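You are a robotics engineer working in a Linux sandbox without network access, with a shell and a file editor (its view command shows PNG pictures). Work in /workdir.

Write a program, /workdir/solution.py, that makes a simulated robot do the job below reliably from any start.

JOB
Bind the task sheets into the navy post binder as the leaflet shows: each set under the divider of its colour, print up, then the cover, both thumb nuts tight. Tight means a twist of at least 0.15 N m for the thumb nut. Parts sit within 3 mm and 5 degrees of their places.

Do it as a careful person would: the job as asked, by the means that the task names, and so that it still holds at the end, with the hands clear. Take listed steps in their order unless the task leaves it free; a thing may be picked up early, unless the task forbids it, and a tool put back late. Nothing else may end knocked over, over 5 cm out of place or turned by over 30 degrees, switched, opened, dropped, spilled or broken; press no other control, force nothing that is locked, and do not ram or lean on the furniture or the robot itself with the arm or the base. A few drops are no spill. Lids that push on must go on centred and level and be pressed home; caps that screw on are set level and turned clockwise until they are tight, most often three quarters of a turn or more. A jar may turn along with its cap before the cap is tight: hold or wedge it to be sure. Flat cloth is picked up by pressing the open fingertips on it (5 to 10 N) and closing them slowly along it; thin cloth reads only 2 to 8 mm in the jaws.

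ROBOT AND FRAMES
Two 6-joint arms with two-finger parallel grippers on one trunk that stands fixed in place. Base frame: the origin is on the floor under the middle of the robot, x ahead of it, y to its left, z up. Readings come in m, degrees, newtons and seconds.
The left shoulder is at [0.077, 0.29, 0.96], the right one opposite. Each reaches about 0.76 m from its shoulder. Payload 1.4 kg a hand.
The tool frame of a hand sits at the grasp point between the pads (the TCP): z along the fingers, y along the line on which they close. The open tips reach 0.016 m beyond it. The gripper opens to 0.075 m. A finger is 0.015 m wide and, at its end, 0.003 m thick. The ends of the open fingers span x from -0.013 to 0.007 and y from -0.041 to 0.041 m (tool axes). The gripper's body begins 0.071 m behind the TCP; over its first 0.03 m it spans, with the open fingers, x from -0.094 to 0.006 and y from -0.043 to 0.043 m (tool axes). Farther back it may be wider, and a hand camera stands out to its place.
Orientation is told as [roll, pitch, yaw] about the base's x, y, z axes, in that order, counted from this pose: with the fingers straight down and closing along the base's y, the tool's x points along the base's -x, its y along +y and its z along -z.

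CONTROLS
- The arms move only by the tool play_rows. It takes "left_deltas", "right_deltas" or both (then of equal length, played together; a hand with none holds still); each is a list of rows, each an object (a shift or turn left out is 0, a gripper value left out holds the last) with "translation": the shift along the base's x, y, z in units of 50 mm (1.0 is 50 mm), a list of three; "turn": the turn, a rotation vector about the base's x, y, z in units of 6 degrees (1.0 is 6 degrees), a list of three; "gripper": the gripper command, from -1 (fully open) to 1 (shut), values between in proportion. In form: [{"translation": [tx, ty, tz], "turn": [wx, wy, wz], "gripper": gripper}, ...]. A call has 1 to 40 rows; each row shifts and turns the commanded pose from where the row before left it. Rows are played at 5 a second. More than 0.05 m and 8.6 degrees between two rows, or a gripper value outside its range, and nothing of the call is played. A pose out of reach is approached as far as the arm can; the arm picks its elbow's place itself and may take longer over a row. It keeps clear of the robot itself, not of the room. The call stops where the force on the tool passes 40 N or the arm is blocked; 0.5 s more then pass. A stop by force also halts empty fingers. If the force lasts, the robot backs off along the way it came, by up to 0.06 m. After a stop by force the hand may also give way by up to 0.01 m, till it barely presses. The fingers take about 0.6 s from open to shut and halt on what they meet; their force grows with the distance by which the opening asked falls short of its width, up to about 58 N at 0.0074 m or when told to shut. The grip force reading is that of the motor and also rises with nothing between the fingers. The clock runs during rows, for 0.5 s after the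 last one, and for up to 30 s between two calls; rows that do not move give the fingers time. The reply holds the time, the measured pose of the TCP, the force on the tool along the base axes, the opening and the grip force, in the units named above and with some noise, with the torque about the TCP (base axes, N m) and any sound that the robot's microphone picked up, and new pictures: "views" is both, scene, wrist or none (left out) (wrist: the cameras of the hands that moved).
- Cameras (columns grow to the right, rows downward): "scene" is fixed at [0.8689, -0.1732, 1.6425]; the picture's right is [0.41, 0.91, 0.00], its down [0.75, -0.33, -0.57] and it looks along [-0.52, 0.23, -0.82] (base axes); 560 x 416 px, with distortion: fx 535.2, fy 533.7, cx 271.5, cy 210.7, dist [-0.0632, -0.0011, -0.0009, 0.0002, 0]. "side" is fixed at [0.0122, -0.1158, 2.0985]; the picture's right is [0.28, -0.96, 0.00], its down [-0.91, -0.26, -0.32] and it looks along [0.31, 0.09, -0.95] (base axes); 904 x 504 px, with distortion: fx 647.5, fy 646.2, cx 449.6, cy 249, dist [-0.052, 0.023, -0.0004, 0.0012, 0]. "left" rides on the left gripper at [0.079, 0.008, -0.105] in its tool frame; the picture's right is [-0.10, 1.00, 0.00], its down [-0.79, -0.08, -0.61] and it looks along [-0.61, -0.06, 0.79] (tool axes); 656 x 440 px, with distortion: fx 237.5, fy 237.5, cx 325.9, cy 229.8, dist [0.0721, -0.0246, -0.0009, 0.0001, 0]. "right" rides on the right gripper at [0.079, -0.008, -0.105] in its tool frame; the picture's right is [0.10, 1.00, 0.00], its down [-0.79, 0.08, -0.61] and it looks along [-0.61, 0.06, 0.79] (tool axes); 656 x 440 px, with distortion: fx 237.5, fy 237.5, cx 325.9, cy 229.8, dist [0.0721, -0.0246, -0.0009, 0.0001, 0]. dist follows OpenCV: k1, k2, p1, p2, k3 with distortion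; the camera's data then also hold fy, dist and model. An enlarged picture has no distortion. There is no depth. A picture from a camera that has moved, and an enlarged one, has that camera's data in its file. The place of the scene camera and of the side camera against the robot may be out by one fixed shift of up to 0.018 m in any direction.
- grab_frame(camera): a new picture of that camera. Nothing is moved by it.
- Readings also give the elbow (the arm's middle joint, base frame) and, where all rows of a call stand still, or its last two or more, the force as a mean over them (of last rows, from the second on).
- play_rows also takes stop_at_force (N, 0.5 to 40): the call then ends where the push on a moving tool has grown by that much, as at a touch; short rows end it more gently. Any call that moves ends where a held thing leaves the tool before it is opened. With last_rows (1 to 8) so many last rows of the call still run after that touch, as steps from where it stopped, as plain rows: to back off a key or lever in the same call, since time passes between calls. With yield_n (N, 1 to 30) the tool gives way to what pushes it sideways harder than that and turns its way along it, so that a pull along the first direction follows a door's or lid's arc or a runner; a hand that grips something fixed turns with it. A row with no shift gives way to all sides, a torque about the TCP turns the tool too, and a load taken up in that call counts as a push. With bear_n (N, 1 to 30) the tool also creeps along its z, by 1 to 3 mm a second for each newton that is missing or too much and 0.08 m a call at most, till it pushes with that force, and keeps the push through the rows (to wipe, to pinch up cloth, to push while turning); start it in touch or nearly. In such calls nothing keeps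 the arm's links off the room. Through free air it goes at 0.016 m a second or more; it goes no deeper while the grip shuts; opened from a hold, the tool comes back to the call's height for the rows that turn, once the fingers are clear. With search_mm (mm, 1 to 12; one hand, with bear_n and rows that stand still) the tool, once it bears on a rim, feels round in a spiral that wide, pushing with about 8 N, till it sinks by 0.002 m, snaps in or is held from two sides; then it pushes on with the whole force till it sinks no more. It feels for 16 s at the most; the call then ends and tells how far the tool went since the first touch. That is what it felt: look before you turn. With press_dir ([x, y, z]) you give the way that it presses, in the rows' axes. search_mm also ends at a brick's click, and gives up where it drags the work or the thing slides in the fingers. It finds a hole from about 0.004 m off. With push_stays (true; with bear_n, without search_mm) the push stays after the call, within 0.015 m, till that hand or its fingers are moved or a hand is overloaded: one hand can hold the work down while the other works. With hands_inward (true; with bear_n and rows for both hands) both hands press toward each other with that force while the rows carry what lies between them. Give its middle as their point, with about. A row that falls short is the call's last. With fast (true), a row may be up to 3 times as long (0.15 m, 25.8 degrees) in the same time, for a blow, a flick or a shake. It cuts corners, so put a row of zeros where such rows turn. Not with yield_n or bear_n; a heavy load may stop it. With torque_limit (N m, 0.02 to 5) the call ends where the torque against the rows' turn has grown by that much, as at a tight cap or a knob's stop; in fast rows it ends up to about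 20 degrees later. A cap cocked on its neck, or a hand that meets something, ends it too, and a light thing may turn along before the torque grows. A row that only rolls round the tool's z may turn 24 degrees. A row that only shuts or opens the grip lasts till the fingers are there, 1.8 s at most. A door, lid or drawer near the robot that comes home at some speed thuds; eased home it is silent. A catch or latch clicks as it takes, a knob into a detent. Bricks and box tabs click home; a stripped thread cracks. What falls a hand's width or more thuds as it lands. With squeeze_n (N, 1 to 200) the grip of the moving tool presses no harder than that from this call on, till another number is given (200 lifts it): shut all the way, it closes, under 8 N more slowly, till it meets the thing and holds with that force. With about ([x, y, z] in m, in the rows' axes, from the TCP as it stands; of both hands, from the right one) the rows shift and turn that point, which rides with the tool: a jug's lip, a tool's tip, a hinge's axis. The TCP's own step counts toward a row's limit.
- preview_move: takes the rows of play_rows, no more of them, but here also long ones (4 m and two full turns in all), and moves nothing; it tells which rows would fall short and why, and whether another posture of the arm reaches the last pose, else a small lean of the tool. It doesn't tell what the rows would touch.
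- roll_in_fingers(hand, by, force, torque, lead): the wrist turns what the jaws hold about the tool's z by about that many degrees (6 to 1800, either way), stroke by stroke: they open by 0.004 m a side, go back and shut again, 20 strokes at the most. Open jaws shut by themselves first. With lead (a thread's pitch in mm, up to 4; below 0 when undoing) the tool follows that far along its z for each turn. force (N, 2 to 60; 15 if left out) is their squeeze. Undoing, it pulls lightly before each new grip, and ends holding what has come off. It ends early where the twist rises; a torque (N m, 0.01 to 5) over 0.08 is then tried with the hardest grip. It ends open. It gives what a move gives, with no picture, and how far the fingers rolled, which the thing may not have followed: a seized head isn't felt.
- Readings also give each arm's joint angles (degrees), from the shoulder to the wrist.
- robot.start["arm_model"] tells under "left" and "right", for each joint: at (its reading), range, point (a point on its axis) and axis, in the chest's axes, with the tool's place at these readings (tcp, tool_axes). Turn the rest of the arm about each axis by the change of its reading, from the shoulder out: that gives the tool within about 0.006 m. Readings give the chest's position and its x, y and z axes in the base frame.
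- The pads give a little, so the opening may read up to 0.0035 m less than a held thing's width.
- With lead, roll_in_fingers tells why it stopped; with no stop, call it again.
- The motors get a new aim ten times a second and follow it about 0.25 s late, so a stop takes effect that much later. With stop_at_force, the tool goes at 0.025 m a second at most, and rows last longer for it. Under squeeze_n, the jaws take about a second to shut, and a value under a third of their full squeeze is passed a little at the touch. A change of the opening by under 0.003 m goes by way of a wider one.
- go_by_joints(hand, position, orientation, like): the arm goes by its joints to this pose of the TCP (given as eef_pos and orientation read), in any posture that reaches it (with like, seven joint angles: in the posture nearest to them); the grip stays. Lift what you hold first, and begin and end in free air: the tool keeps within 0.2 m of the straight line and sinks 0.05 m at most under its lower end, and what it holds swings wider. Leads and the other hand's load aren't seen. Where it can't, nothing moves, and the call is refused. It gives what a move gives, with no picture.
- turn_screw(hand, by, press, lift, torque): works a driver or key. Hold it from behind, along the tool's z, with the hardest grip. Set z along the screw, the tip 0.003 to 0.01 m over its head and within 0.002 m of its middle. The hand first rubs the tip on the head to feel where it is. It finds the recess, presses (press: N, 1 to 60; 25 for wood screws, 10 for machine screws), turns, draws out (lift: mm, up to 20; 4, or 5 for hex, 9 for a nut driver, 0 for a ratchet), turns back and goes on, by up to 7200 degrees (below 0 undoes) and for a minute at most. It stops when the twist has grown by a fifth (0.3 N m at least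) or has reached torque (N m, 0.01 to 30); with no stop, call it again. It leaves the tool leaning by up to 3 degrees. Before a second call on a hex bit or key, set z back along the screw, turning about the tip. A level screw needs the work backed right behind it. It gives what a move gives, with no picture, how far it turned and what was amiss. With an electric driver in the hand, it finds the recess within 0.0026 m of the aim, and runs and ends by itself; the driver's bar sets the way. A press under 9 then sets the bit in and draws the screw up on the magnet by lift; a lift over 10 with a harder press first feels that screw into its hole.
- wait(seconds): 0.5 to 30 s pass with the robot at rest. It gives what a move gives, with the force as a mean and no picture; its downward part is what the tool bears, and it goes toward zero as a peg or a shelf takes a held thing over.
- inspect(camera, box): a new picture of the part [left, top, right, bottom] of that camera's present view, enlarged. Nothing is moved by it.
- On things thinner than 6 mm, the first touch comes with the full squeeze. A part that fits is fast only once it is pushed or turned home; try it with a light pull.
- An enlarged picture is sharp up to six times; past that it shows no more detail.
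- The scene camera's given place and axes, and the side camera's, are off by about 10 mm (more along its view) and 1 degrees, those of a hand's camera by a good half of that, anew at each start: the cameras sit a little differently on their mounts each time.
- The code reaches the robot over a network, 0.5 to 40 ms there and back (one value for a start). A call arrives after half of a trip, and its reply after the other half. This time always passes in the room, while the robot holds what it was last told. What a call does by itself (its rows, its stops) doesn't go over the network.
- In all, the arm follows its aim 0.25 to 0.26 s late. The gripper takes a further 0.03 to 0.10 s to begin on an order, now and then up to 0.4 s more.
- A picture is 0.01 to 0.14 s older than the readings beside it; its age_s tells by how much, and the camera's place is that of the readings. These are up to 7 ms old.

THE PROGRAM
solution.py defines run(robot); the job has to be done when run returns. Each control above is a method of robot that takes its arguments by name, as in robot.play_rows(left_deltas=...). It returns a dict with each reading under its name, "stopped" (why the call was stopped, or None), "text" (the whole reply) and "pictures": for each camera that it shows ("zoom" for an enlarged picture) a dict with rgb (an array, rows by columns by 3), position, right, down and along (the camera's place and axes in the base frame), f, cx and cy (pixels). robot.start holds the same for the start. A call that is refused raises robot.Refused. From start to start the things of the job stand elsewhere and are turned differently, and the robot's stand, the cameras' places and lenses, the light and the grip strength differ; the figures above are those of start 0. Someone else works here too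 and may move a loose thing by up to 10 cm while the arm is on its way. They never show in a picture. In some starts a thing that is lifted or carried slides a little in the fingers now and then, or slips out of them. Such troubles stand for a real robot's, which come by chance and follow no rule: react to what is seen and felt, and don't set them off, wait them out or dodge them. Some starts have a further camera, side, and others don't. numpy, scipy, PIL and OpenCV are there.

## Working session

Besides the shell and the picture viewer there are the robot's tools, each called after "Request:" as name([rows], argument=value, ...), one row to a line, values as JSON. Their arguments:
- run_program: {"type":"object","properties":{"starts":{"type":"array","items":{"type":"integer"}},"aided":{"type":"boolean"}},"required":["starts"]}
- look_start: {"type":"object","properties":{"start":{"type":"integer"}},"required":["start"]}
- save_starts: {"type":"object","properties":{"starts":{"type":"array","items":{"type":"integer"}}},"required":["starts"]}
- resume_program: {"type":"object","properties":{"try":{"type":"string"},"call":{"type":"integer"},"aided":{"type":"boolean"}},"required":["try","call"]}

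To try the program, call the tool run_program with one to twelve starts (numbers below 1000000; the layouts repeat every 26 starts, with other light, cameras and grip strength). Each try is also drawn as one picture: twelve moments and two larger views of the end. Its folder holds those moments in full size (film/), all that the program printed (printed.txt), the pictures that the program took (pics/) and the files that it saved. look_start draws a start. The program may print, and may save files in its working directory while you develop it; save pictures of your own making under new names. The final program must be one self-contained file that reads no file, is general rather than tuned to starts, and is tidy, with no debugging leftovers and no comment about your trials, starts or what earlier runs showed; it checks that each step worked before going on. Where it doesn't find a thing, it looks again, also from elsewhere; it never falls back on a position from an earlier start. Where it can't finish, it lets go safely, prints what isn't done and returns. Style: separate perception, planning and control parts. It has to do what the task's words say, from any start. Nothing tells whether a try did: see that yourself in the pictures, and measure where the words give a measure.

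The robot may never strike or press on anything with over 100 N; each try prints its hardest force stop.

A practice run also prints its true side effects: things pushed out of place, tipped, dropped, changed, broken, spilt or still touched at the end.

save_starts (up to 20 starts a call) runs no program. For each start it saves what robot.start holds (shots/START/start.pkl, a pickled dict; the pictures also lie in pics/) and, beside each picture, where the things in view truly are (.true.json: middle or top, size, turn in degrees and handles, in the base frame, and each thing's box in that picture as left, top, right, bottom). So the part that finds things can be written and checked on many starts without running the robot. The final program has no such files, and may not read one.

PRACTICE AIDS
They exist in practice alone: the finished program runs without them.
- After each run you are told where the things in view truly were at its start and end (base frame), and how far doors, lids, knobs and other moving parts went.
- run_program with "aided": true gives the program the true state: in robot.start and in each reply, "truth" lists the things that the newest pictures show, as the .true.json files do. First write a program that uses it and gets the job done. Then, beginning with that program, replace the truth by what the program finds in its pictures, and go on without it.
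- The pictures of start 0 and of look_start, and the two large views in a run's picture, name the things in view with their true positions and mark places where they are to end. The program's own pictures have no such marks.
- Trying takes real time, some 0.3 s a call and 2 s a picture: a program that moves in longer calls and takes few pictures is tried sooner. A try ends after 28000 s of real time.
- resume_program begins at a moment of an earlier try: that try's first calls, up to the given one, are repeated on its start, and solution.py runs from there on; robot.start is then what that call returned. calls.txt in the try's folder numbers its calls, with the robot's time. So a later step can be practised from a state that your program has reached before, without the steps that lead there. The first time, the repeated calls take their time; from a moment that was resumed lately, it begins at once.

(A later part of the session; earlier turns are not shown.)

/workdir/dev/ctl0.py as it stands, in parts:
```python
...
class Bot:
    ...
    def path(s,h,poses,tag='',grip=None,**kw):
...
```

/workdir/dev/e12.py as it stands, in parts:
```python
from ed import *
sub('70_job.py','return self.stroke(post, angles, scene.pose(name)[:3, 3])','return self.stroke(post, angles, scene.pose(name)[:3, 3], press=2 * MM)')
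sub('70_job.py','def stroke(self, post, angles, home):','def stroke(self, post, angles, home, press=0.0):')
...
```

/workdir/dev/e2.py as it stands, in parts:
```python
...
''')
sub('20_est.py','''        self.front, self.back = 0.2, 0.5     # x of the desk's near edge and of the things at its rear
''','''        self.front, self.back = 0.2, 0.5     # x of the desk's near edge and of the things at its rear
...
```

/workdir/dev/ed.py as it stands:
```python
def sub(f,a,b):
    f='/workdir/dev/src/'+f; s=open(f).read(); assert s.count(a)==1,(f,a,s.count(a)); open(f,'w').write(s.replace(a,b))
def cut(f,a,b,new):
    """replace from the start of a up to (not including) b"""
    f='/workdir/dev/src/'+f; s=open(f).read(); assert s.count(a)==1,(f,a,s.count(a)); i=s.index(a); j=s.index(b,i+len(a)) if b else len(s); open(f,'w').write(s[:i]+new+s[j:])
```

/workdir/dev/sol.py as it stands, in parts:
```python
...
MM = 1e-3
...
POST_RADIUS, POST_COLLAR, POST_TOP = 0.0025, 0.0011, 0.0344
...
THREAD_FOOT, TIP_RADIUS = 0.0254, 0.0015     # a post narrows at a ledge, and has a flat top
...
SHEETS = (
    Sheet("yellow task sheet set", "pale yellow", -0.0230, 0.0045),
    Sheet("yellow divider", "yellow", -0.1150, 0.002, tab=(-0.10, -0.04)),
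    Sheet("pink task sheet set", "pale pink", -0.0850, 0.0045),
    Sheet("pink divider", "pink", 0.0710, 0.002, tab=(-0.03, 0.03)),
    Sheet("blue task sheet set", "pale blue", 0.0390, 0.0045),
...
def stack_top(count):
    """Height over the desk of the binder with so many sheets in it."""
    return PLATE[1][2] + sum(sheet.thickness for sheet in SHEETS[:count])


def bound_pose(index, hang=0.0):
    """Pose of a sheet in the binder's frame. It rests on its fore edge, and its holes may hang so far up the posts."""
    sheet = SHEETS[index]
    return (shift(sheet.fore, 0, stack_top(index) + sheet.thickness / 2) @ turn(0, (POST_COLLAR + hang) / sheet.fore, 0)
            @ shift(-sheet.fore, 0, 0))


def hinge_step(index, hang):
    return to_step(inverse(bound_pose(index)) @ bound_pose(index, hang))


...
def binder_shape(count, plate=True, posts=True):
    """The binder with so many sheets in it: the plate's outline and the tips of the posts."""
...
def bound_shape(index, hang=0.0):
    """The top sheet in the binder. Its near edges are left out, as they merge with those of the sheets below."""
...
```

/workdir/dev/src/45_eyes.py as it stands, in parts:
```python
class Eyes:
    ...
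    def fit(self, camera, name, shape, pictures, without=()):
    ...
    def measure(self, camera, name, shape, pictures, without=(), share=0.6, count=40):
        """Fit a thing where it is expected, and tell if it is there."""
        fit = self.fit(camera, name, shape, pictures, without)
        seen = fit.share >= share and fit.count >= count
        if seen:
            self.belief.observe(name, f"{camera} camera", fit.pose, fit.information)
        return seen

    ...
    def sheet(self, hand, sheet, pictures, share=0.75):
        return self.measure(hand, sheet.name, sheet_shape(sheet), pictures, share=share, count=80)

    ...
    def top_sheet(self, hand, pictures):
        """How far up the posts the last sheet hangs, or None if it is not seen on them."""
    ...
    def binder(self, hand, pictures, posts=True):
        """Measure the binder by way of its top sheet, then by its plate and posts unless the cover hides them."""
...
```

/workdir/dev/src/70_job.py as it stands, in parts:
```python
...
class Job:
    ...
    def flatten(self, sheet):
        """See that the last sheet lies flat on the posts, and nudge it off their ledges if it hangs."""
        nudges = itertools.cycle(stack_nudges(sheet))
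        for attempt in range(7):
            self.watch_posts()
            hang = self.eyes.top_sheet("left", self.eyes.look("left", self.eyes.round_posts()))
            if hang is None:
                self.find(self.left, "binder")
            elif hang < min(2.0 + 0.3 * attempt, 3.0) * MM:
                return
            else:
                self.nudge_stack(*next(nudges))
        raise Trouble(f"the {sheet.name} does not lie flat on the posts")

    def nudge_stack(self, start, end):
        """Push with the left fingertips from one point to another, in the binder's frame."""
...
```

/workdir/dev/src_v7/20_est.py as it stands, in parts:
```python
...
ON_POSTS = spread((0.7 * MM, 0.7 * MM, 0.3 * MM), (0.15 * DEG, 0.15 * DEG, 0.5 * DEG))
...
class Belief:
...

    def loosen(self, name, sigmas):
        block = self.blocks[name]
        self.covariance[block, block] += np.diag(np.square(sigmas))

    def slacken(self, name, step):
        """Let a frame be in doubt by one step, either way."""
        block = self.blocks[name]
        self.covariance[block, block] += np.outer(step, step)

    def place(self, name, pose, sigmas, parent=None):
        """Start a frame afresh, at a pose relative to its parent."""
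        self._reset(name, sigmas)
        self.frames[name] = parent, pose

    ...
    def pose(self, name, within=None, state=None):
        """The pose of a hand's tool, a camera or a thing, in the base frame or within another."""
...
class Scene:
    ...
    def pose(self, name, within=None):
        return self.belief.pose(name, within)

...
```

```bash
cd /workdir/runs; for r in $(ls -d 03[5-9]*); do echo == $r; cut -c1-150 $r/log.txt | grep -v "= True $\|shut\|= True [lr]" | awk '/holes/{n++; if(n%4) next} {print}' | head -75; done
```

```text
== 035_start135
 258  358.7  > flatten blue task sheet set
 258  358.7   > watch_posts
 258  358.7    > look_at left [0.501, 0.377, 0.78]
 261  360.9    m72 left blue task sheet set: True 1.00 1.00 324 d [-7.8  4.   1.8  0.6  0.8 -0. ]
 261  360.9    m73 left binder: True 0.81 0.80 225 d [ 0.   0.7 -1.1  0.2 -0.5 -0.2]
 263  360.9   > top_sheet left .
 263  360.9    m74 left binder: True 0.87 0.86 227 d [-0.1  0.  -0.2 -0.   0.1 -0. ]
 263  360.9    = 0.006 
 263  360.9   > nudge_stack [0.004, -0.123, 0.022] [0.004, -0.105, 0.02]
 270  373.4   > watch_posts
 270  373.4    > look_at left [0.504, 0.382, 0.78]
 273  375.9    m75 left blue task sheet set: True 0.99 0.99 331 d [-0.2  3.4 -5.9 -0.1 -2.7 -0.1]
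 273  375.9    m76 left binder: True 0.85 0.84 215 d [-0.6  1.  -2.7  0.5 -0.3 -0.2]
 275  375.9   > top_sheet left .
 275  375.9    m77 left binder: True 0.84 0.83 216 d [-0.2  0.3 -0.6  0.2  0.1 -0. ]
 275  375.9    = 0.006 
 275  375.9   > nudge_stack [0.004, 0.123, 0.022] [0.004, 0.105, 0.02]
 283  390.2   > watch_posts
 283  390.2    > look_at left [0.512, 0.392, 0.78]
 286  392.2    m78 left blue task sheet set: True 1.00 1.00 328 d [ 7.8 -3.5 -3.9 -0.6 -1.7  0.8]
 286  392.2    m79 left binder: False 0.57 0.56 350 d [ 0.2  0.3 -0.9  0.4  0.1 -0. ]
 286  392.2    > find left binder
 286  392.2     > find_binder left
 287  392.2      spot left binder 0.74 [ 495.6  344.   750.    -0.    -0.  -106.7]
 287  392.2      m80 left blue task sheet set: True 1.00 1.00 246 d [-4.  -5.4 -1.2  0.4 -0.2 -2.5]
 287  392.2      m81 left binder: False 1.00 0.99 55 d [-0.8  1.2  0.6 -0.   0.3 -0.1]
 287  392.2      m82 left blue task sheet set: False 0.80 0.80 247 d [13.7 12.4 -2.7  0.3 -2.2 -2.6]
 287  392.2      m83 left binder: False 0.89 0.87 56 d [ 6.9 10.4 -0.  -0.  -0.1 -2.3]
 287  392.2      = False 
 287  392.2     > hint binder
 288  392.2      spot scene binder 0.63 [494.9 295.6 750.    0.    0.   70.6]
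 289  392.2      spot side binder 0.58 [484.5 340.9 750.    0.    0.   70.5]
 289  392.2      = [0.495, 0.296, 0.75] 
 289  392.2     > look_at left [0.495, 0.296, 0.75]
 290  397.6     > find_binder left
 291  397.6      spot left binder 0.77 [485.1 350.4 750.    0.    0.   70.6]
 291  397.6      m84 left blue task sheet set: False 0.79 0.79 205 d [ 5.5 -0.5 -3.9  0.8 -1.2  0.1]
 291  397.6      m85 left binder: True 0.70 0.62 193 d [-4.7 -1.3  0.1  0.1 -0.   0.2]
 292  397.6      m86 left blue task sheet set: True 1.00 1.00 290 d [ 5.2  0.7 -3.3 -0.  -1.   0.1]
 292  397.6      m87 left binder: True 0.85 0.76 160 d [-0.3  0.2  0.1  0.   0.   0.1]
 293  397.6      m88 left blue task sheet set: True 1.00 1.00 367 d [-0.3 -0.1  0.1 -0.1  0.1  0.1]
 293  397.6      m89 left binder: True 0.84 0.81 314 d [ 0.8  0.1 -3.3 -0.1 -1.2  0. ]
 293  397.6    > look_at left [0.513, 0.394, 0.78]
 296  400.9    m90 left blue task sheet set: True 1.00 1.00 323 d [ 6.  -1.4 -2.8 -0.3 -1.   0. ]
 296  400.9    m91 left binder: True 0.80 0.77 223 d [ 0.3  1.2 -1.5  0.1 -0.1  0.5]
 298  400.9   > top_sheet left .
 298  400.9    m92 left binder: True 0.80 0.79 222 d [-0.   0.2 -0.4  0.1  0.   0. ]
 298  400.9    = 0.006 
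 298  400.9   > nudge_stack [-0.03, 0.0, 0.022] [-0.012, 0.0, 0.02]
 306  417.6   > watch_posts
 306  417.6    > look_at left [0.514, 0.393, 0.78]
 309  420.1    m93 left blue task sheet set: True 1.00 1.00 320 d [ 9.5 -2.4 -3.7 -0.6 -1.6  0.5]
 309  420.1    m94 left binder: False 0.59 0.58 364 d [-0.   0.7 -1.7  0.4 -0.3 -0. ]
 309  420.1    > find left binder
 309  420.1     > find_binder left
 310  420.1      spot left binder 0.76 [ 496.   343.6  750.    -0.    -0.  -109. ]
 310  420.1      m95 left blue task sheet set: True 1.00 1.00 240 d [-3.4 -7.  -1.2  0.1 -0.3  0.5]
 310  420.1      m96 left binder: False 0.41 0.41 149 d [-0.7  0.4  0.2  0.   0.3 -0.4]
 310  420.1      m97 left blue task sheet set: False 0.79 0.79 242 d [14.1  9.6 -2.8  0.1 -2.2  0.4]
 310  420.1      m98 left binder: False 0.92 0.92 65 d [ 6.3  7.3 -0.  -0.  -0.  -0.1]
 310  420.1      = False 
 310  420.1     > hint binder
 311  420.1      spot scene binder 0.63 [494.9 295.6 750.    0.    0.   70.6]
 312  420.1      spot side binder 0.59 [487.  339.2 750.    0.    0.   70.3]
 312  420.1      = [0.495, 0.296, 0.75] 
 312  420.1     > look_at left [0.495, 0.296, 0.75]
 313  426.6     > find_binder left
 314  426.6      spot left binder 0.78 [488.4 352.1 750.    0.    0.   68.7]
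 314  426.6      m99 left blue task sheet set: False 0.80 0.80 204 d [ 5.3 -0.9 -3.7  0.4 -1.5  2.7]
 314  426.6      m100 left binder: True 0.68 0.61 195 d [-5.4 -2.8  0.   0.1 -0.   2.1]
 315  426.6      m101 left blue task sheet set: True 1.00 1.00 206 d [ 6.6 -1.6 -2.5 -0.2 -1.1  2.7]
 315  426.6      m102 left binder: True 0.77 0.71 162 d [-0.9 -0.3  0.1  0.1  0.  -0.5]
 316  426.6      m103 left blue task sheet set: True 1.00 1.00 366 d [-0.3 -0.1  0.1 -0.1  0.1  0.1]
 316  426.6      m104 left binder: True 0.88 0.82 314 d [ 0.6  0.  -2.6  0.2 -0.9 -0.1]
 316  426.6    > look_at left [0.514, 0.394, 0.78]
== 036_start138
 197  270.3  snap bind_sheet
 197  270.3  > bind_sheet blue divider
 197  270.3   > watch_posts
 197  270.3   > take_sheet blue divider
 200  276.3    m54 right sorter: True 0.86 0.85 518 d [ 1.3 -0.9 -0.6 -0.2 -0.  -0.1]
 200  276.3    m55 right blue divider: True 0.86 0.85 240 d [ 0.2 -0.1 -1.3  0.1 -0.7 -0.1]
 204  285.9   > present_sheet blue divider
 204  285.9    > watch_posts
 207  294.8    m56 left blue divider: True 0.97 0.93 472 d [-1.5  7.9 -0.6  0.5  0.2  0.2]
 207  294.8    m57 left blue task sheet set: True 1.00 1.00 233 d [-0.2 -0.1  0.5 -0.3  0.2  0.1]
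 207  294.8    m58 left binder: True 0.81 0.76 334 d [-0.   0.1 -0.1  0.1 -0.1 -0. ]
 207  294.8   > thread blue divider
 210  298.2    m59 left blue divider: True 0.95 0.93 463 d [-0.3  1.1  0.9 -0.4  0.3  0. ]
 213  300.7    holes [[0.4, 0.1, 6.1], [0.5, 0.1, 6.0]] F [-1.9, -4.2, 3.2]
 217  303.7    holes [[0.4, -0.4, -7.4], [0.4, -0.4, -7.1]] F [-4.6, -9.5, 5.4]
 219  303.7    m60 left blue divider: True 0.96 0.92 402 d [-0.4 -0.1  0.1 -0.  -0.1  0.1]
 219  303.7   > release_sheet blue divider
 222  311.1   > flatten blue divider
 222  311.1    > watch_posts
 224  311.1    > top_sheet left .
 224  311.1     m61 left binder: True 0.82 0.81 333 d [-0.7  0.7  0.   0.1 -0.   0. ]
 224  311.1     = 0.001 
 224  311.1  > take_sheet navy binder cover
 227  318.1   m62 right sorter: True 0.95 0.93 254 d [-1.  -0.8 -1.3  0.1  0.2  0. ]
 227  318.1   m63 right navy binder cover: True 0.94 0.93 179 d [-0.1  0.   0.3 -0.   0.1  0. ]
 231  324.5  snap bind_sheet
 231  324.5  > bind_sheet navy binder cover
 231  324.5   > present_sheet navy binder cover
 231  324.5    > see_binder_afresh
 232  332.0     > look_at left [0.447, 0.378, 0.75]
 233  334.5     > find left binder
 233  334.5      > find_binder left
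 234  334.5       spot left binder 0.78 [450.5 380.  750.    0.    0.   71.5]
 234  334.5       m64 left blue divider: False 0.67 0.67 219 d [ 6.7  4.2 -1.  -0.3 -0.6  1.5]
 234  334.5       m65 left binder: False 0.28 0.26 139 d [-1.6  0.4  2.7 -0.1 -2.7  1.6]
 234  334.5       m66 left blue divider: True 0.93 0.92 244 d [ 2.3 -5.6 -1.4  0.1 -0.9  1.6]
 234  334.5       m67 left binder: False 0.32 0.21 84 d [-0.3 -0.   0.2 -0.   0.1  0.1]
 234  334.5       = False 
 234  334.5      > hint binder
 235  334.5       spot scene binder 0.54 [459.7 358.1 750.    0.    0.   70.7]
 236  334.5       spot side binder 0.52 [440.4 382.3 750.    0.    0.   73.8]
 236  334.5       = [0.46, 0.358, 0.75] 
 236  334.5      > look_at left [0.46, 0.358, 0.75]
 237  339.6      > find_binder left
 238  339.6       spot left binder 0.8 [452.  381.7 750.    0.    0.   69.3]
 238  339.6       m68 left blue divider: False 0.71 0.70 314 d [ 6.6  3.6  0.6  0.4 -1.2  3.6]
 238  339.6       m69 left binder: False 0.53 0.51 166 d [-0.7  0.7  1.5 -0.6 -0.2  3.8]
 238  339.6       m70 left blue divider: True 0.94 0.93 313 d [ 2.2 -9.9  1.8 -0.1  0.3  3.7]
 238  339.6       m71 left binder: True 0.76 0.74 104 d [-0.7  0.3 -0.1  0.1  0.1  0.1]
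 239  339.6       m72 left blue divider: True 0.92 0.91 390 d [ 0.  -0.   1.  -0.2  0.5  0.1]
 239  339.6       m73 left binder: True 0.83 0.82 256 d [-0.3 -0.   0.7  0.   0.4 -0.1]
 239  339.6     > look_at left [0.445, 0.378, 0.75]
 240  344.1     > find left binder
 240  344.1      > find_binder left
 241  344.1       spot left binder 0.76 [ 450.2  376.1  750.    -0.    -0.  -104.4]
 241  344.1       m74 left blue divider: True 0.96 0.96 255 d [-3.9 -3.2 -0.6 -0.   0.1 -2.3]
 241  344.1       m75 left binder: True 0.98 0.98 131 d [ 0.1 -0.2 -0.5  0.  -0.   0. ]
 242  344.1       m76 left blue divider: True 0.81 0.81 255 d [11.9 10.1 -0.3  0.4 -0.7 -2.4]
 242  344.1       m77 left binder: False 0.81 0.80 53 d [ 0.  -1.9 -0.4 -0.2  0.  -0. ]
 242  344.1       m78 left blue divider: True 0.88 0.87 333 d [ 0.9  0.5  1.7 -0.   0.8  0.1]
 242  344.1       m79 left binder: True 0.95 0.95 345 d [ 0.4  0.2  1.1  0.1  0.1 -0.1]
 242  344.1    > watch_posts
 242  344.1     > look_at left [0.468, 0.42, 0.78]
 245  348.4     m80 left blue divider: True 0.87 0.87 369 d [-2.8 -0.3  0.9 -0.4  0.6  0.2]
 245  348.4     m81 left binder: True 0.84 0.82 333 d [-0.   0.1 -0.3 -0.  -0.3  0.1]
 248  353.9    m82 left navy binder cover: True 0.95 0.91 396 d [-2.   4.2 -2.7  0.2  0.  -0.5]
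 248  353.9    m83 left blue divider: True 0.87 0.86 204 d [ 0.6  0.7 -1.7 -0.3 -0.8  0.1]
 248  353.9    m84 left binder: False 0.56 0.55 312 d [ 0.1  0.3 -0.2  0.1 -0.   0.1]
 249  359.7    > find left binder
 249  359.7     > find_binder left
 250  359.7      spot left binder 0.8 [ 446.8  374.8  750.    -0.    -0.  -109.1]
 250  359.7      m85 left blue divider: True 0.95 0.94 298 d [-4.3 -4.  -0.1 -0.1  0.2  1.5]
 250  359.7      m86 left binder: True 0.97 0.96 128 d [-0.1  0.5 -0.1  0.   0.   0.1]
 251  359.7      m87 left blue divider: False 0.69 0.68 307 d [11.8  3.  -0.   0.1 -0.   1.3]
 251  359.7      m88 left binder: False 0.91 0.90 47 d [ 4.1  0.1 -0.1  0.   0.   1.6]
```

```bash
cd /workdir/dev; python3 m.py 035_start135 73 74 75 77 91 92; grep -n "def binder_shape" -B2 -A62 src/30_vision.py; grep -n "def bound_pose" -B12 -A22 src/00_head.py
```

```text
290-
291-
292:def binder_shape(count, plate=True, posts=True):
293-    """The binder with so many sheets in it: the plate's outline and the tips of the posts."""
294-    def shape(eye):
295-        edges = Edges().add_box(PLATE, eye, "navy", creases=0, shade=DARK) if plate else Edges()
296-        for post in POSTS if posts else ():
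297-            edges.add_cylinder(post, POST_RADIUS, THREAD_FOOT, POST_TOP - 2 * MM, eye, weight=2)
298-            edges.add_circle(post + [0, 0, POST_TOP], TIP_RADIUS, count=12)
299-        play = np.outer([-1, 1], [1.2 * MM, 1.2 * MM, 0])
300-        return edges, [(bound_pose(i), box + play) for i in range(count) for box in SHEETS[i].boxes]
301-    return shape
302-
303-
304-def sheet_shape(sheet, creases=0.5, holes=1.0):
305-    """A sheet, with the weights of its edges' near rims and of its holes."""
306-    def shape(eye):
307-        edges = hole_shape(sheet, weight=holes)(eye)[0]
308-        for box in sheet.boxes:
309-            edges.add_box(box, eye, sheet.colour, creases=creases)
310-        return edges, [(np.eye(4), box) for box in sheet.boxes]
311-    return shape
312-
313-
314-def outline_shape(sheet):
315-    """A sheet's body about its middle, the same whichever way round it lies."""
316-    box = move(inverse(sheet.middle), sheet.body)
317-    return lambda eye: (Edges().add_box(box, eye, sheet.colour, creases=1), [(np.eye(4), box)])
318-
319-
320-def hole_shape(sheet, holes=POSTS, weight=1.0):
321-    def shape(eye):
322-        edges = Edges()
323-        for hole in holes:
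324-            edges.add_circle(hole + [0, 0, np.sign(eye[2]) * sheet.thickness / 2], HOLE_RADIUS, hole=True, weight=weight)
325-        return edges, []
326-    return shape
327-
328-
329-def bound_shape(index, hang=0.0):
330-    """The top sheet in the binder. Its near edges are left out, as they merge with those of the sheets below."""
331-    sheet, binder = SHEETS[index], inverse(bound_pose(index, hang))
332-    cover = sheet is SHEETS[-1]
333-
334-    def shape(eye):
335-        edges = Edges()
336-        for box in sheet.boxes:
337-            rim = corners(box)[[1, 5, 7, 3]]
338-            for start, end in zip(rim, np.roll(rim, -1, 0)):
339-                outward = np.cross(unit(end - start), [0, 0, 1])
340-                if (eye - start) @ outward < 0:
341-                    edges.add_line(start, end, outward + [0, 0, 1], sheet.colour, shade=ANY_SHADE if cover else NOT_DARK)
342-        for post in POSTS:
343-            edges.add_circle(post + [0, 0, sheet.thickness / 2], HOLE_RADIUS, sheet.colour, hole=True, weight=2)
344-        if cover:
345-            edges.add_box(PLATE, eye, "navy", binder, creases=0, shade=DARK)
346-        return edges, [(np.eye(4), box) for box in sheet.boxes] + [(binder, POST_BOX + post) for post in POSTS]
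347-    return shape
348-
349-
350-def nut_shape(eye):
351-    top, waist = NUT_HEIGHT / 2, NUT_HEIGHT / 2 - NUT_WHEEL
352-    near, far = (top, waist) if eye[2] > 0 else (waist, top)
353-    steep = abs(unit(eye)[2])
354-    edges = Edges().add_circle(np.array([0, 0, near]), NUT_FACE, "steel", weight=2, count=48,
104-    Sheet("navy binder cover", "navy", 0.0080, 0.003, spine=-0.018, fore=0.152, half_length=0.110),
105-)
106-
107-
108-SHEET_NAMED = {sheet.name: sheet for sheet in SHEETS}
109-
110-
111-def stack_top(count):
112-    """Height over the desk of the binder with so many sheets in it."""
113-    return PLATE[1][2] + sum(sheet.thickness for sheet in SHEETS[:count])
114-
115-
116:def bound_pose(index, hang=0.0):
117-    """Pose of a sheet in the binder's frame. It rests on its fore edge, and its holes may hang so far up the posts."""
118-    sheet = SHEETS[index]
119-    return (shift(sheet.fore, 0, stack_top(index) + sheet.thickness / 2) @ turn(0, (POST_COLLAR + hang) / sheet.fore, 0)
120-            @ shift(-sheet.fore, 0, 0))
121-
122-
123-def hinge_step(index, hang):
124-    return to_step(inverse(bound_pose(index)) @ bound_pose(index, hang))
125-
126-
127-# =============================================================================================
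128-# Geometry
129-# =============================================================================================
130-
131-def frame(axes=None, origin=(0.0, 0.0, 0.0)):
132-    pose = np.eye(4)
133-    if axes is not None:
134-        pose[:3, :3] = axes
135-    pose[:3, 3] = origin
136-    return pose
137-
138-
```

View /workdir/out/a.jpg

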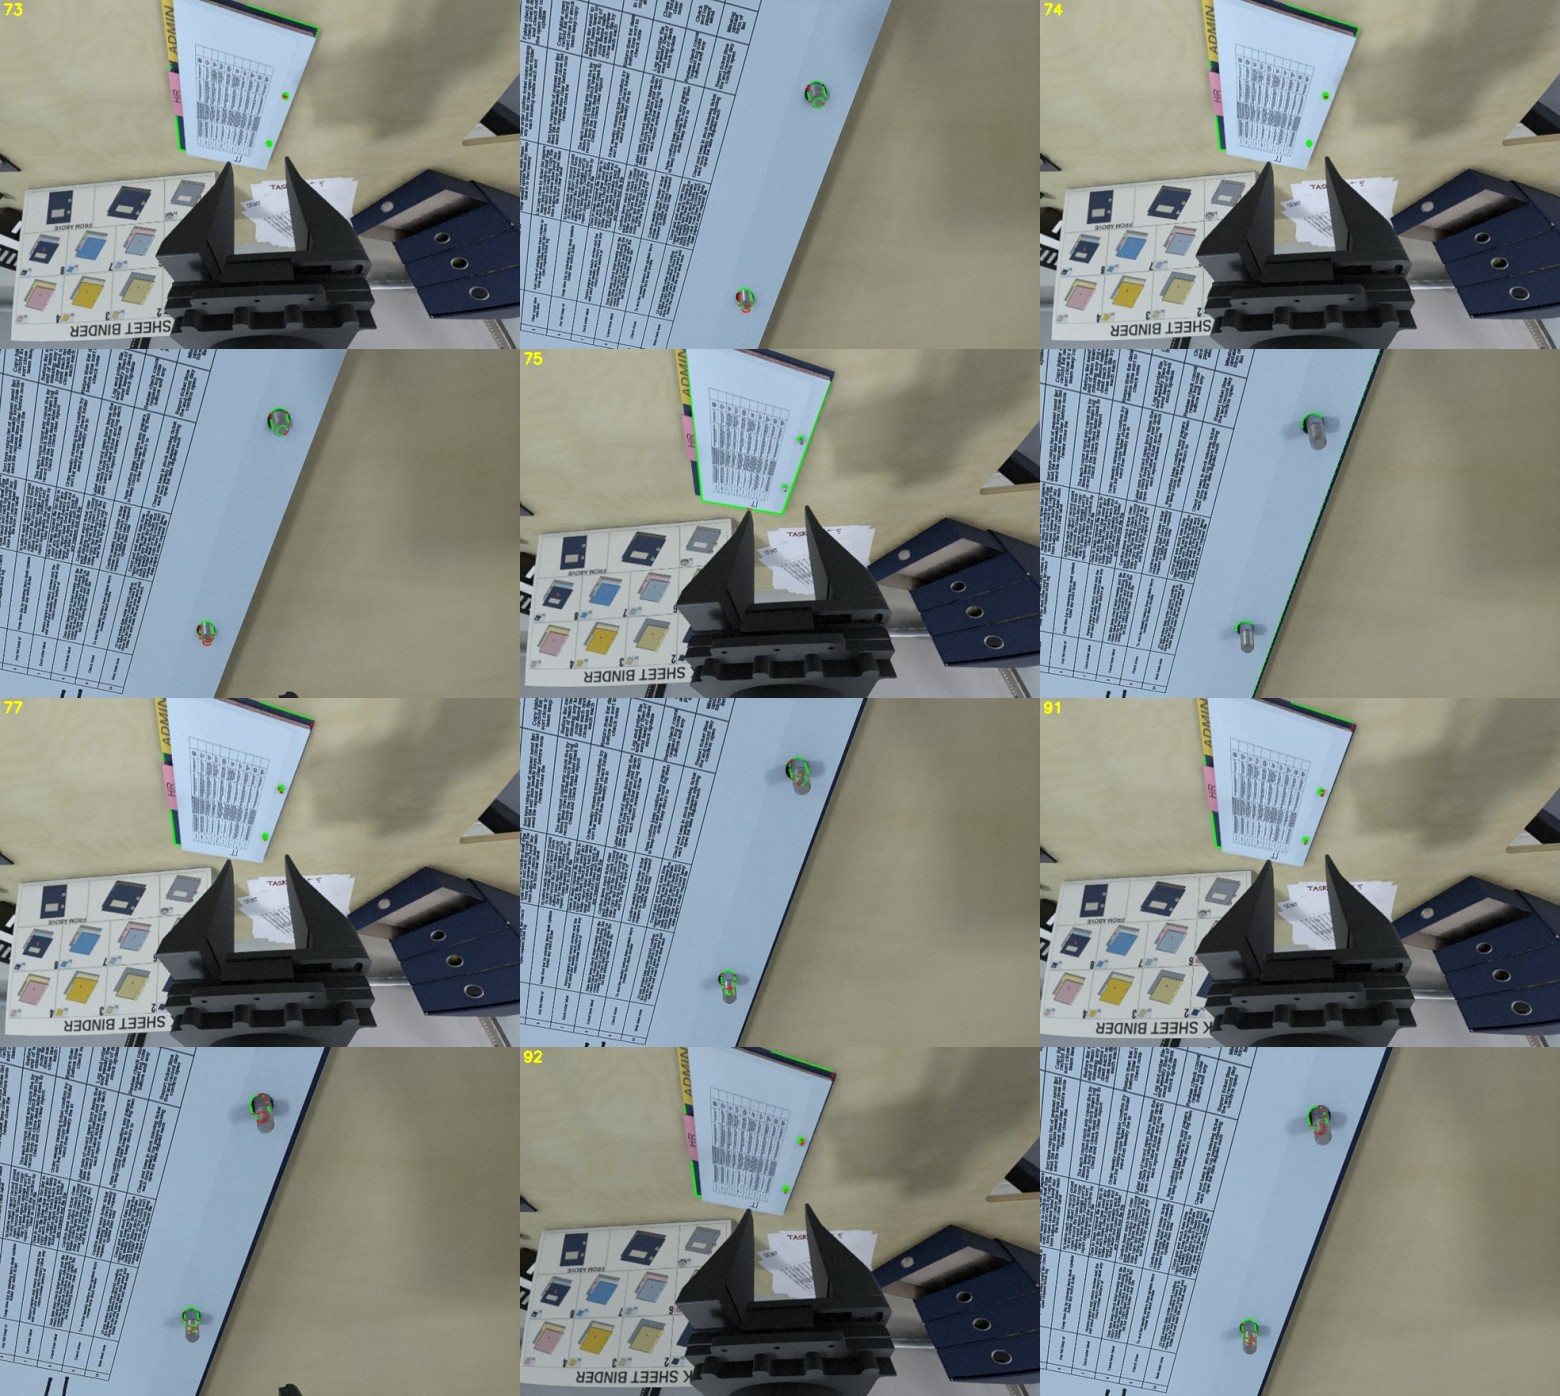

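```bash
cd /workdir/dev; cat t16.py; grep -n "POST_TOP\b.*=\|THREAD_FOOT.*=\|POST_COLLAR.*=" src/00_head.py; grep -n "def top_sheet" -A24 src/45_eyes.py
```

```text
# binder + top sheet measurement from perturbed beliefs
from bench import *
import sol, copy
def cases():
    for run in runs('027')+runs('032'):
        for n in (snaps(run,'bind_sheet')[1:]+snaps(run,'fasten')[:1]):
            job=job_at(run,n); sc=job.scene
            if sc.bound<1 or any(sc.held.values()) or sc.fallen: continue
            m=n if n in pic_files(run) else n-1
            if m not in pic_files(run) or m-1 not in pic_files(run): continue
            (a,w),(b,z)=pic_data(run,m-1),pic_data(run,m)
            if a!='left' or b!='zoom' or (run[-3:],sc.bound) in (('138',6),): continue
            yield run,n,[Picture(w,job.eyes.wood['left']),Picture(z,job.eyes.wood['left'])]
def perturb(job,mode,rng):
    b=job.belief; s=spread((2*MM,2*MM,0),(0,0,1*DEG)) if mode=='A' else spread((4*MM,4*MM,0),(0,0,3*DEG))
    b.loosen('binder',s); b.state[b.blocks['binder']]+=s*rng.normal(size=6)
    if mode=='B':
        b._reset('left play',JOINT_PLAY) if 0 else b.loosen('left play',JOINT_PLAY); b.state[b.blocks['left play']]+=JOINT_PLAY*1.2*rng.normal(size=6)
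    i=job.scene.bound-1; b.place(SHEETS[i].name,bound_pose(i),spread(1*MM,1*DEG),'binder')
def sheet_first(self,hand,pictures):
    index = self.scene.bound - 1; sheet=SHEETS[index]
    name, ways = SHEETS[index].name, []
    def suppose(hang):
        self.belief.place(name, bound_pose(index, hang), ON_POSTS, "binder")
        self.belief.slacken(name, hinge_step(index, 2 * MM))
    for hang in (0.0, THREAD_FOOT - POST_COLLAR - stack_top(index)):
        suppose(hang)
        fit = self.fit(hand, name, bound_shape(sheet, bound_pose(index, hang)), pictures, ["binder"])
        ways.append((fit.strength - 0.02 * (hang > 0), hang, fit))
    _, hang, fit = max(ways, key=lambda way: way[0])
    if fit.share < 0.6 or fit.count < 70: return None
    suppose(hang)
    self.belief.observe(name, f"{hand} camera", fit.pose, fit.information)
    return (self.scene.pose(name, "binder") - bound_pose(index))[2, 3]
def plain(e,P): return e.measure('left','binder',binder_shape(e.scene.bound),P,count=40)
def old(job,P): return sheet_first(job.eyes,'left',P) if plain(job.eyes,P) else None
def new(job,P):
    e=job.eyes
    if sheet_first(e,'left',P) is None or not plain(e,P): return None
    i=job.scene.bound-1; return (job.scene.pose(SHEETS[i].name,'binder')-bound_pose(i))[2,3]
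def via(job,P):
    i=job.scene.bound-1; job.belief.place(SHEETS[i].name,bound_pose(i),ON_POSTS,'binder'); return 0 if job.eyes.binder('left',P) else None
def src(job,P): return job.eyes.top_sheet('left',P)
if __name__=='__main__':
    fn=globals()[sys.argv[1]]; part=int(sys.argv[2]); R={'A':[],'B':[]}
    for k,(run,n,P) in enumerate(cases()):
        if k%2!=part: continue
        for mode in 'AB':
            job=job_at(run,n); sc=job.scene; T=sc.pose('binder','left camera'); perturb(job,mode,np.random.default_rng(k)); h=fn(job,P)
            d=move(inverse(T)@sc.pose('binder','left camera'),POSTS+[0,0,POST_TOP])-POSTS-[0,0,POST_TOP]
            lat,z=np.linalg.norm(d[:,:2],axis=1).max()*1e3,np.abs(d[:,2]).max()*1e3; R[mode].append((lat,z,np.nan if h is None else h*1e3))
            if h is None or lat>1.2 or z>2.5 or abs(h)>1.8e-3: print(run[-3:],n,sc.bound,mode,f'lat {lat:.1f} z {z:.1f} hang',h if h is None else round(h*1e3,1),flush=True)
    for m,r in R.items(): r=np.array(r); print(m,len(r),'none',np.isnan(r[:,2]).sum(),'median',np.nanmedian(np.abs(r),0).round(2),'p95',np.nanpercentile(np.abs(r),95,axis=0).round(2))
45:POST_RADIUS, POST_COLLAR, POST_TOP = 0.0025, 0.0011, 0.0344
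47:THREAD_FOOT, TIP_RADIUS = 0.0254, 0.0015     # a post narrows at a ledge, and has a flat top
105:    def top_sheet(self, hand, pictures):
106-        """How far up the posts the last sheet hangs, or None if it is not seen on them."""
107-        index = self.scene.bound - 1
108-        name, ways = SHEETS[index].name, []
109-
110-        def suppose(hang):
111-            self.belief.place(name, bound_pose(index, hang), ON_POSTS, "binder")
112-            self.belief.slacken(name, hinge_step(index, 2 * MM))
113-
114-        for hang in (THREAD_FOOT - POST_COLLAR - stack_top(index), 0.0):
115-            suppose(hang)
116-            fit = self.fit(hand, name, bound_shape(index, hang), pictures, ["binder"])
117-            ways.append((fit.strength - 0.02 * (hang > 0), hang, fit))
118-        _, hang, fit = max(ways, key=lambda way: way[0])
119-        if fit.share < 0.7 or fit.count < 70:
120-            return None
121-        suppose(hang)
122-        self.belief.observe(name, f"{hand} camera", fit.pose, fit.information)
123-        if not self.measure(hand, "binder", binder_shape(index + 1), pictures, share=0.55):
124-            return None
125-        return (self.scene.pose(name, "binder") - bound_pose(index))[2, 3]
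126-
127-    def binder(self, hand, pictures, posts=True):
128-        """Measure the binder by way of its top sheet, then by its plate and posts unless the cover hides them."""
129-        index = self.scene.bound - 1
```

```bash
cd /workdir/dev; export OMP_NUM_THREADS=1 OPENBLAS_NUM_THREADS=1; cat > /tmp/e9.py <<'EOF'
import sys; sys.path.insert(0,'/workdir/dev')
from ed import *
cut('45_eyes.py','    def top_sheet(self, hand, pictures):','    def binder(self, hand','''    def top_sheet(self, hand, pictures):
        """How far up the posts the last sheet hangs, or None if it is not seen on them."""
        belief, index = self.belief, self.scene.bound - 1
        name, before, ways = SHEETS[index].name, belief.saved(), []
        for hang in (THREAD_FOOT - POST_COLLAR - stack_top(index), 0.0):
            belief.place(name, bound_pose(index, hang), ON_POSTS, "binder")
            belief.slacken(name, hinge_step(index, 1.5 * MM))
            if (self.measure(hand, name, bound_shape(index, hang), pictures, ["binder"], share=0.7, count=70)
                    and self.measure(hand, "binder", binder_shape(index + 1), pictures, share=0.55)):
                shapes = {name: bound_shape(index, hang), "binder": binder_shape(index + 1, plate=False)}
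                merit = sum(self.fit(hand, *part, pictures, ["binder"]).strength for part in shapes.items())
                ways.append((merit - 0.03 * (hang > 0), belief.saved()))
            belief.restore(before)
        if not ways:
            return None
        belief.restore(max(ways, key=lambda way: way[0])[1])
        return (self.scene.pose(name, "binder") - bound_pose(index))[2, 3]

''')
sub('20_est.py','''    def loosen(self, name, sigmas):''','''    def saved(self):
        return self.state.copy(), self.covariance.copy(), self.frames.copy()

    def restore(self, saved):
        self.state, self.covariance, self.frames = (part.copy() for part in saved)

    def loosen(self, name, sigmas):''')
sub('70_job.py','''                self.nudge_stack(*next(nudges))
''','''                self.nudge_stack(*next(nudges))
                self.belief.slacken(sheet.name, hinge_step(SHEETS.index(sheet), hang))
''')
EOF
python3 /tmp/e9.py; python3 build.py; (timeout 400 python3 t16.py src 0 > /tmp/a0.txt 2>&1 &) ; timeout 400 python3 t16.py src 1 > /tmp/a1.txt 2>&1; sleep 5; cat /tmp/a0.txt /tmp/a1.txt; python3 exp.py "027_start135:258:job.flatten(SHEETS[4])"
```

```text
129 222 5 B lat 0.9 z 5.4 hang 5.4
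130 256 6 A lat 0.1 z 0.4 hang 2.7
130 256 6 B lat 0.1 z 0.8 hang 2.9
131 301 7 A lat 0.1 z 0.2 hang 1.9
135 103 1 B lat 0.2 z 0.6 hang 2.6
136 257 7 B lat 3.4 z 3.3 hang 3.5
141 255 6 B lat 1.3 z 2.0 hang 1.3
145 276 7 B lat 0.8 z 3.1 hang 2.0
A 77 none 0 median [0.01 0.04 0.25] p95 [0.08 0.12 0.75]
B 77 none 0 median [0.04 0.22 0.38] p95 [0.74 1.3  2.13]
130 197 5 A lat 0.0 z 0.2 hang 1.9
130 197 5 B lat 0.8 z 1.6 hang 3.3
130 305 7 B lat 0.6 z 3.1 hang -0.9
131 271 6 A lat 0.0 z 0.2 hang 3.2
131 271 6 B lat 0.1 z 0.5 hang 3.3
137 272 7 A lat 0.0 z 0.0 hang 1.9
139 298 7 A lat 0.0 z 0.0 hang 1.9
A 76 none 0 median [0.02 0.03 0.26] p95 [0.07 0.12 1.28]
B 76 none 0 median [0.04 0.24 0.27] p95 [0.27 0.9  0.96]
[(358.7, '027_start135', 258)]
```

Request:
resume_program(try="027_start135", call=258)

```text
start 135: the program ran to its end; ended at 376 s after 16 calls; force stops 0; side effects: none; picture: runs/037_start135/film.png
truly, at the start (base frame, m): navy post binder middle [0.476, 0.157, 0.767], turned -112.0 degrees; yellow task sheet set middle [0.458, -0.253, 0.83], turned -85.0 degrees; yellow divider middle [0.448, -0.344, 0.837], turned 83.0 degrees; pink task sheet set middle [0.451, -0.315, 0.83], turned -85.0 degrees; pink divider middle [0.47, -0.159, 0.837], turned 83.0 degrees; blue task sheet set middle [0.466, -0.191, 0.83], turned -85.0 degrees; blue divider middle [0.455, -0.283, 0.837], turned 83.0 degrees; navy binder cover middle [0.462, -0.222, 0.841], turned -85.0 degrees; thumb nut middle [0.453, -0.043, 0.757], turned -73.0 degrees; thumb nut middle [0.544, -0.115, 0.763], turned 179.0 degrees; desk sorter middle [0.461, -0.23, 0.776], turned -97.0 degrees; binder leaflet middle [0.73, 0.055, 0.883], turned -90.0 degrees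; highlighter cap middle [0.609, -0.461, 0.759], turned 178.0 degrees
truly, at the end (base frame, m): navy post binder middle [0.492, 0.336, 0.767], turned -110.0 degrees; yellow task sheet set middle [0.495, 0.341, 0.756], turned -110.0 degrees; yellow divider middle [0.491, 0.334, 0.759], turned -110.0 degrees; pink task sheet set middle [0.493, 0.341, 0.763], turned -110.0 degrees; pink divider middle [0.491, 0.334, 0.766], turned -110.0 degrees; blue task sheet set middle [0.494, 0.34, 0.769], turned -110.0 degrees; blue divider middle [0.455, -0.283, 0.837], turned 83.0 degrees; navy binder cover middle [0.462, -0.222, 0.841], turned -73.0 degrees; thumb nut middle [0.453, -0.043, 0.757], turned -73.0 degrees; thumb nut middle [0.544, -0.115, 0.763], turned 179.0 degrees; desk sorter middle [0.461, -0.23, 0.776], turned -97.0 degrees; highlighter cap middle [0.609, -0.461, 0.759], turned 178.0 degrees; highlighter middle [0.612, -0.413, 0.759], turned 177.0 degrees; binder leaflet middle [0.73, 0.055, 0.883], turned -90.0 degrees; number 7 TASK UPDATE-labelled sheet middle [0.842, 0.434, 0.752], its own corners [[0.697, 0.543, 0.751], [0.691, 0.333, 0.751], [0.988, 0.325, 0.751], [0.994, 0.535, 0.752]], 100% lying open; number 2 ADMIN-labelled sheet middle [0.842, 0.452, 0.75], its own corners [[0.703, 0.57, 0.75], [0.685, 0.361, 0.75], [0.981, 0.335, 0.75], [0.999, 0.544, 0.75]], 100% lying open
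clock 375.6
```

```bash
cd /workdir/runs; r=$(ls -d 0* | tail -1); echo $r; cut -c1-130 $r/log.txt | grep -v "= True $\|shut\|= True [lr]" | head -60
```

```text
037_start135
 258  358.7  > flatten blue task sheet set
 258  358.7   > watch_posts
 258  358.7    > look_at left [0.501, 0.377, 0.78]
 261  360.9    m72 left blue task sheet set: True 1.00 1.00 324 d [-7.2  4.2  1.8  0.5  1.1 -0.1]
 261  360.9    m73 left binder: True 0.87 0.87 229 d [ 0.1  0.2 -0.4 -0.1 -0.3 -0.2]
 263  360.9   > top_sheet left .
 263  360.9    m74 left blue task sheet set: True 1.00 1.00 335 d [ 0.3 -1.  -0.9 -1.2 -0.9  0.2]
 263  360.9    m75 left binder: True 0.87 0.86 229 d [-0.   0.2 -0.3  0.1 -0.1 -0. ]
 263  360.9    m76 left blue task sheet set: True 1.00 1.00 325 d [ 0.5 -1.   7.  -1.2  2.4  0.2]
 263  360.9    m77 left binder: True 0.86 0.85 228 d [-0.   0.2 -0.4  0.1 -0.1 -0.1]
 263  360.9    = 0.006 
 263  360.9   > nudge_stack [0.004, -0.123, 0.022] [0.004, -0.105, 0.02]
 269  372.9   > watch_posts
 269  372.9    > look_at left [0.504, 0.38, 0.78]
 272  375.6    m78 left blue task sheet set: True 1.00 1.00 328 d [-1.9  2.1 -5.6 -0.2 -2.5 -0.1]
 272  375.6    m79 left binder: True 0.92 0.91 222 d [-0.6  0.4  0.4 -0.1  0.  -0. ]
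 274  375.6   > top_sheet left .
 274  375.6    m80 left blue task sheet set: True 1.00 1.00 336 d [ 0.8 -0.6 -8.5 -0.5 -3.6  0.1]
 274  375.6    m81 left binder: True 0.94 0.92 222 d [-0.2  0.2 -0.1  0.1  0.   0. ]
 274  375.6    m82 left blue task sheet set: True 1.00 1.00 328 d [ 0.6 -0.6 -0.6 -0.5 -0.3  0.2]
 274  375.6    m83 left binder: True 0.94 0.92 222 d [-0.2  0.2 -0.1  0.  -0.   0. ]
 274  375.6    = -0.001 
```

```bash
cd /workdir/dev && ls src && wc -l src/*.py && cat build.py && grep -n "def flatten" -A45 src/70_job.py
```

```text
00_head.py
10_kin.py
20_est.py
30_vision.py
40_search.py
45_eyes.py
50_plan.py
55_task.py
60_ctl.py
70_job.py
   223 src/00_head.py
   134 src/10_kin.py
   226 src/20_est.py
   379 src/30_vision.py
   204 src/40_search.py
   263 src/45_eyes.py
   184 src/50_plan.py
   420 src/55_task.py
   143 src/60_ctl.py
   675 src/70_job.py
  2851 total
import glob,sys
src=''.join(open(f).read() for f in sorted(glob.glob('/workdir/dev/src/[0-9]*.py')))
open('/workdir/dev/sol.py','w').write(src.rstrip()+'\n')
tail=''.join(open(f'/workdir/dev/{a}').read() for a in sys.argv[1:] if a!='final')
if len(sys.argv)>1: open('/workdir/solution.py','w').write(src.rstrip()+'\n'+('\n\n'+tail if tail else ''))
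307:    def flatten(self, sheet):
308-        """See that the last sheet lies flat on the posts, and nudge it off their ledges if it hangs."""
309-        nudges = itertools.cycle(stack_nudges(sheet))
310-        for attempt in range(7):
311-            self.watch_posts()
312-            hang = self.eyes.top_sheet("left", self.eyes.look("left", self.eyes.round_posts()))
313-            if hang is None:
314-                self.find(self.left, "binder")
315-            elif hang < min(2.0 + 0.3 * attempt, 3.0) * MM:
316-                return
317-            else:
318-                self.nudge_stack(*next(nudges))
319-                self.belief.slacken(sheet.name, hinge_step(SHEETS.index(sheet), hang))
320-        raise Trouble(f"the {sheet.name} does not lie flat on the posts")
321-
322-    def nudge_stack(self, start, end):
323-        """Push with the left fingertips from one point to another, in the binder's frame."""
324-        hand, binder = self.left, self.scene.pose("binder")
325-        self.rest(self.right)
326-        hand.shut()
327-        poses = pushing_poses(self.scene, move(binder, [start, end]))
328-        if poses is not None:
329-            hand.go_to(shift(0, 0, 0.035) @ poses[0])
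330-            hand.slide(poses[0])
331-            hand.settle(poses[0], within=1.5 * MM, tries=2)
332-            hand.slide(poses[1], speed=0.02)
333-            hand.slide(poses[0], shift(0, 0, 0.05) @ poses[0])
334-            self.belief.loosen("binder", spread((4 * MM, 4 * MM, 0), (0, 0, 3 * DEG)))
335-        hand.open(NUT_OPENING)
336-
337-    # ----- a sheet that has slid or fallen -----
338-
339-    def recover_sheet(self, sheet):
340-        """Find a sheet that has fallen. Unless it is back in its slot or on the posts, get it into a hand."""
341-        scene = self.scene
342-        for _ in range(5):
343-            self.find_sheet(sheet)
344-            if sheet in scene.filed:
345-                return
346-            if is_threaded(scene, sheet):
347-                scene.fallen, scene.bound = [], scene.bound + 1
348-                return
349-            if pick := edge_pick(scene, sheet):
350-                return self.lift_sheet(sheet, pick)
351-            self.prop_sheet(sheet)
352-        raise Trouble(f"the {sheet.name} cannot be picked up")
```

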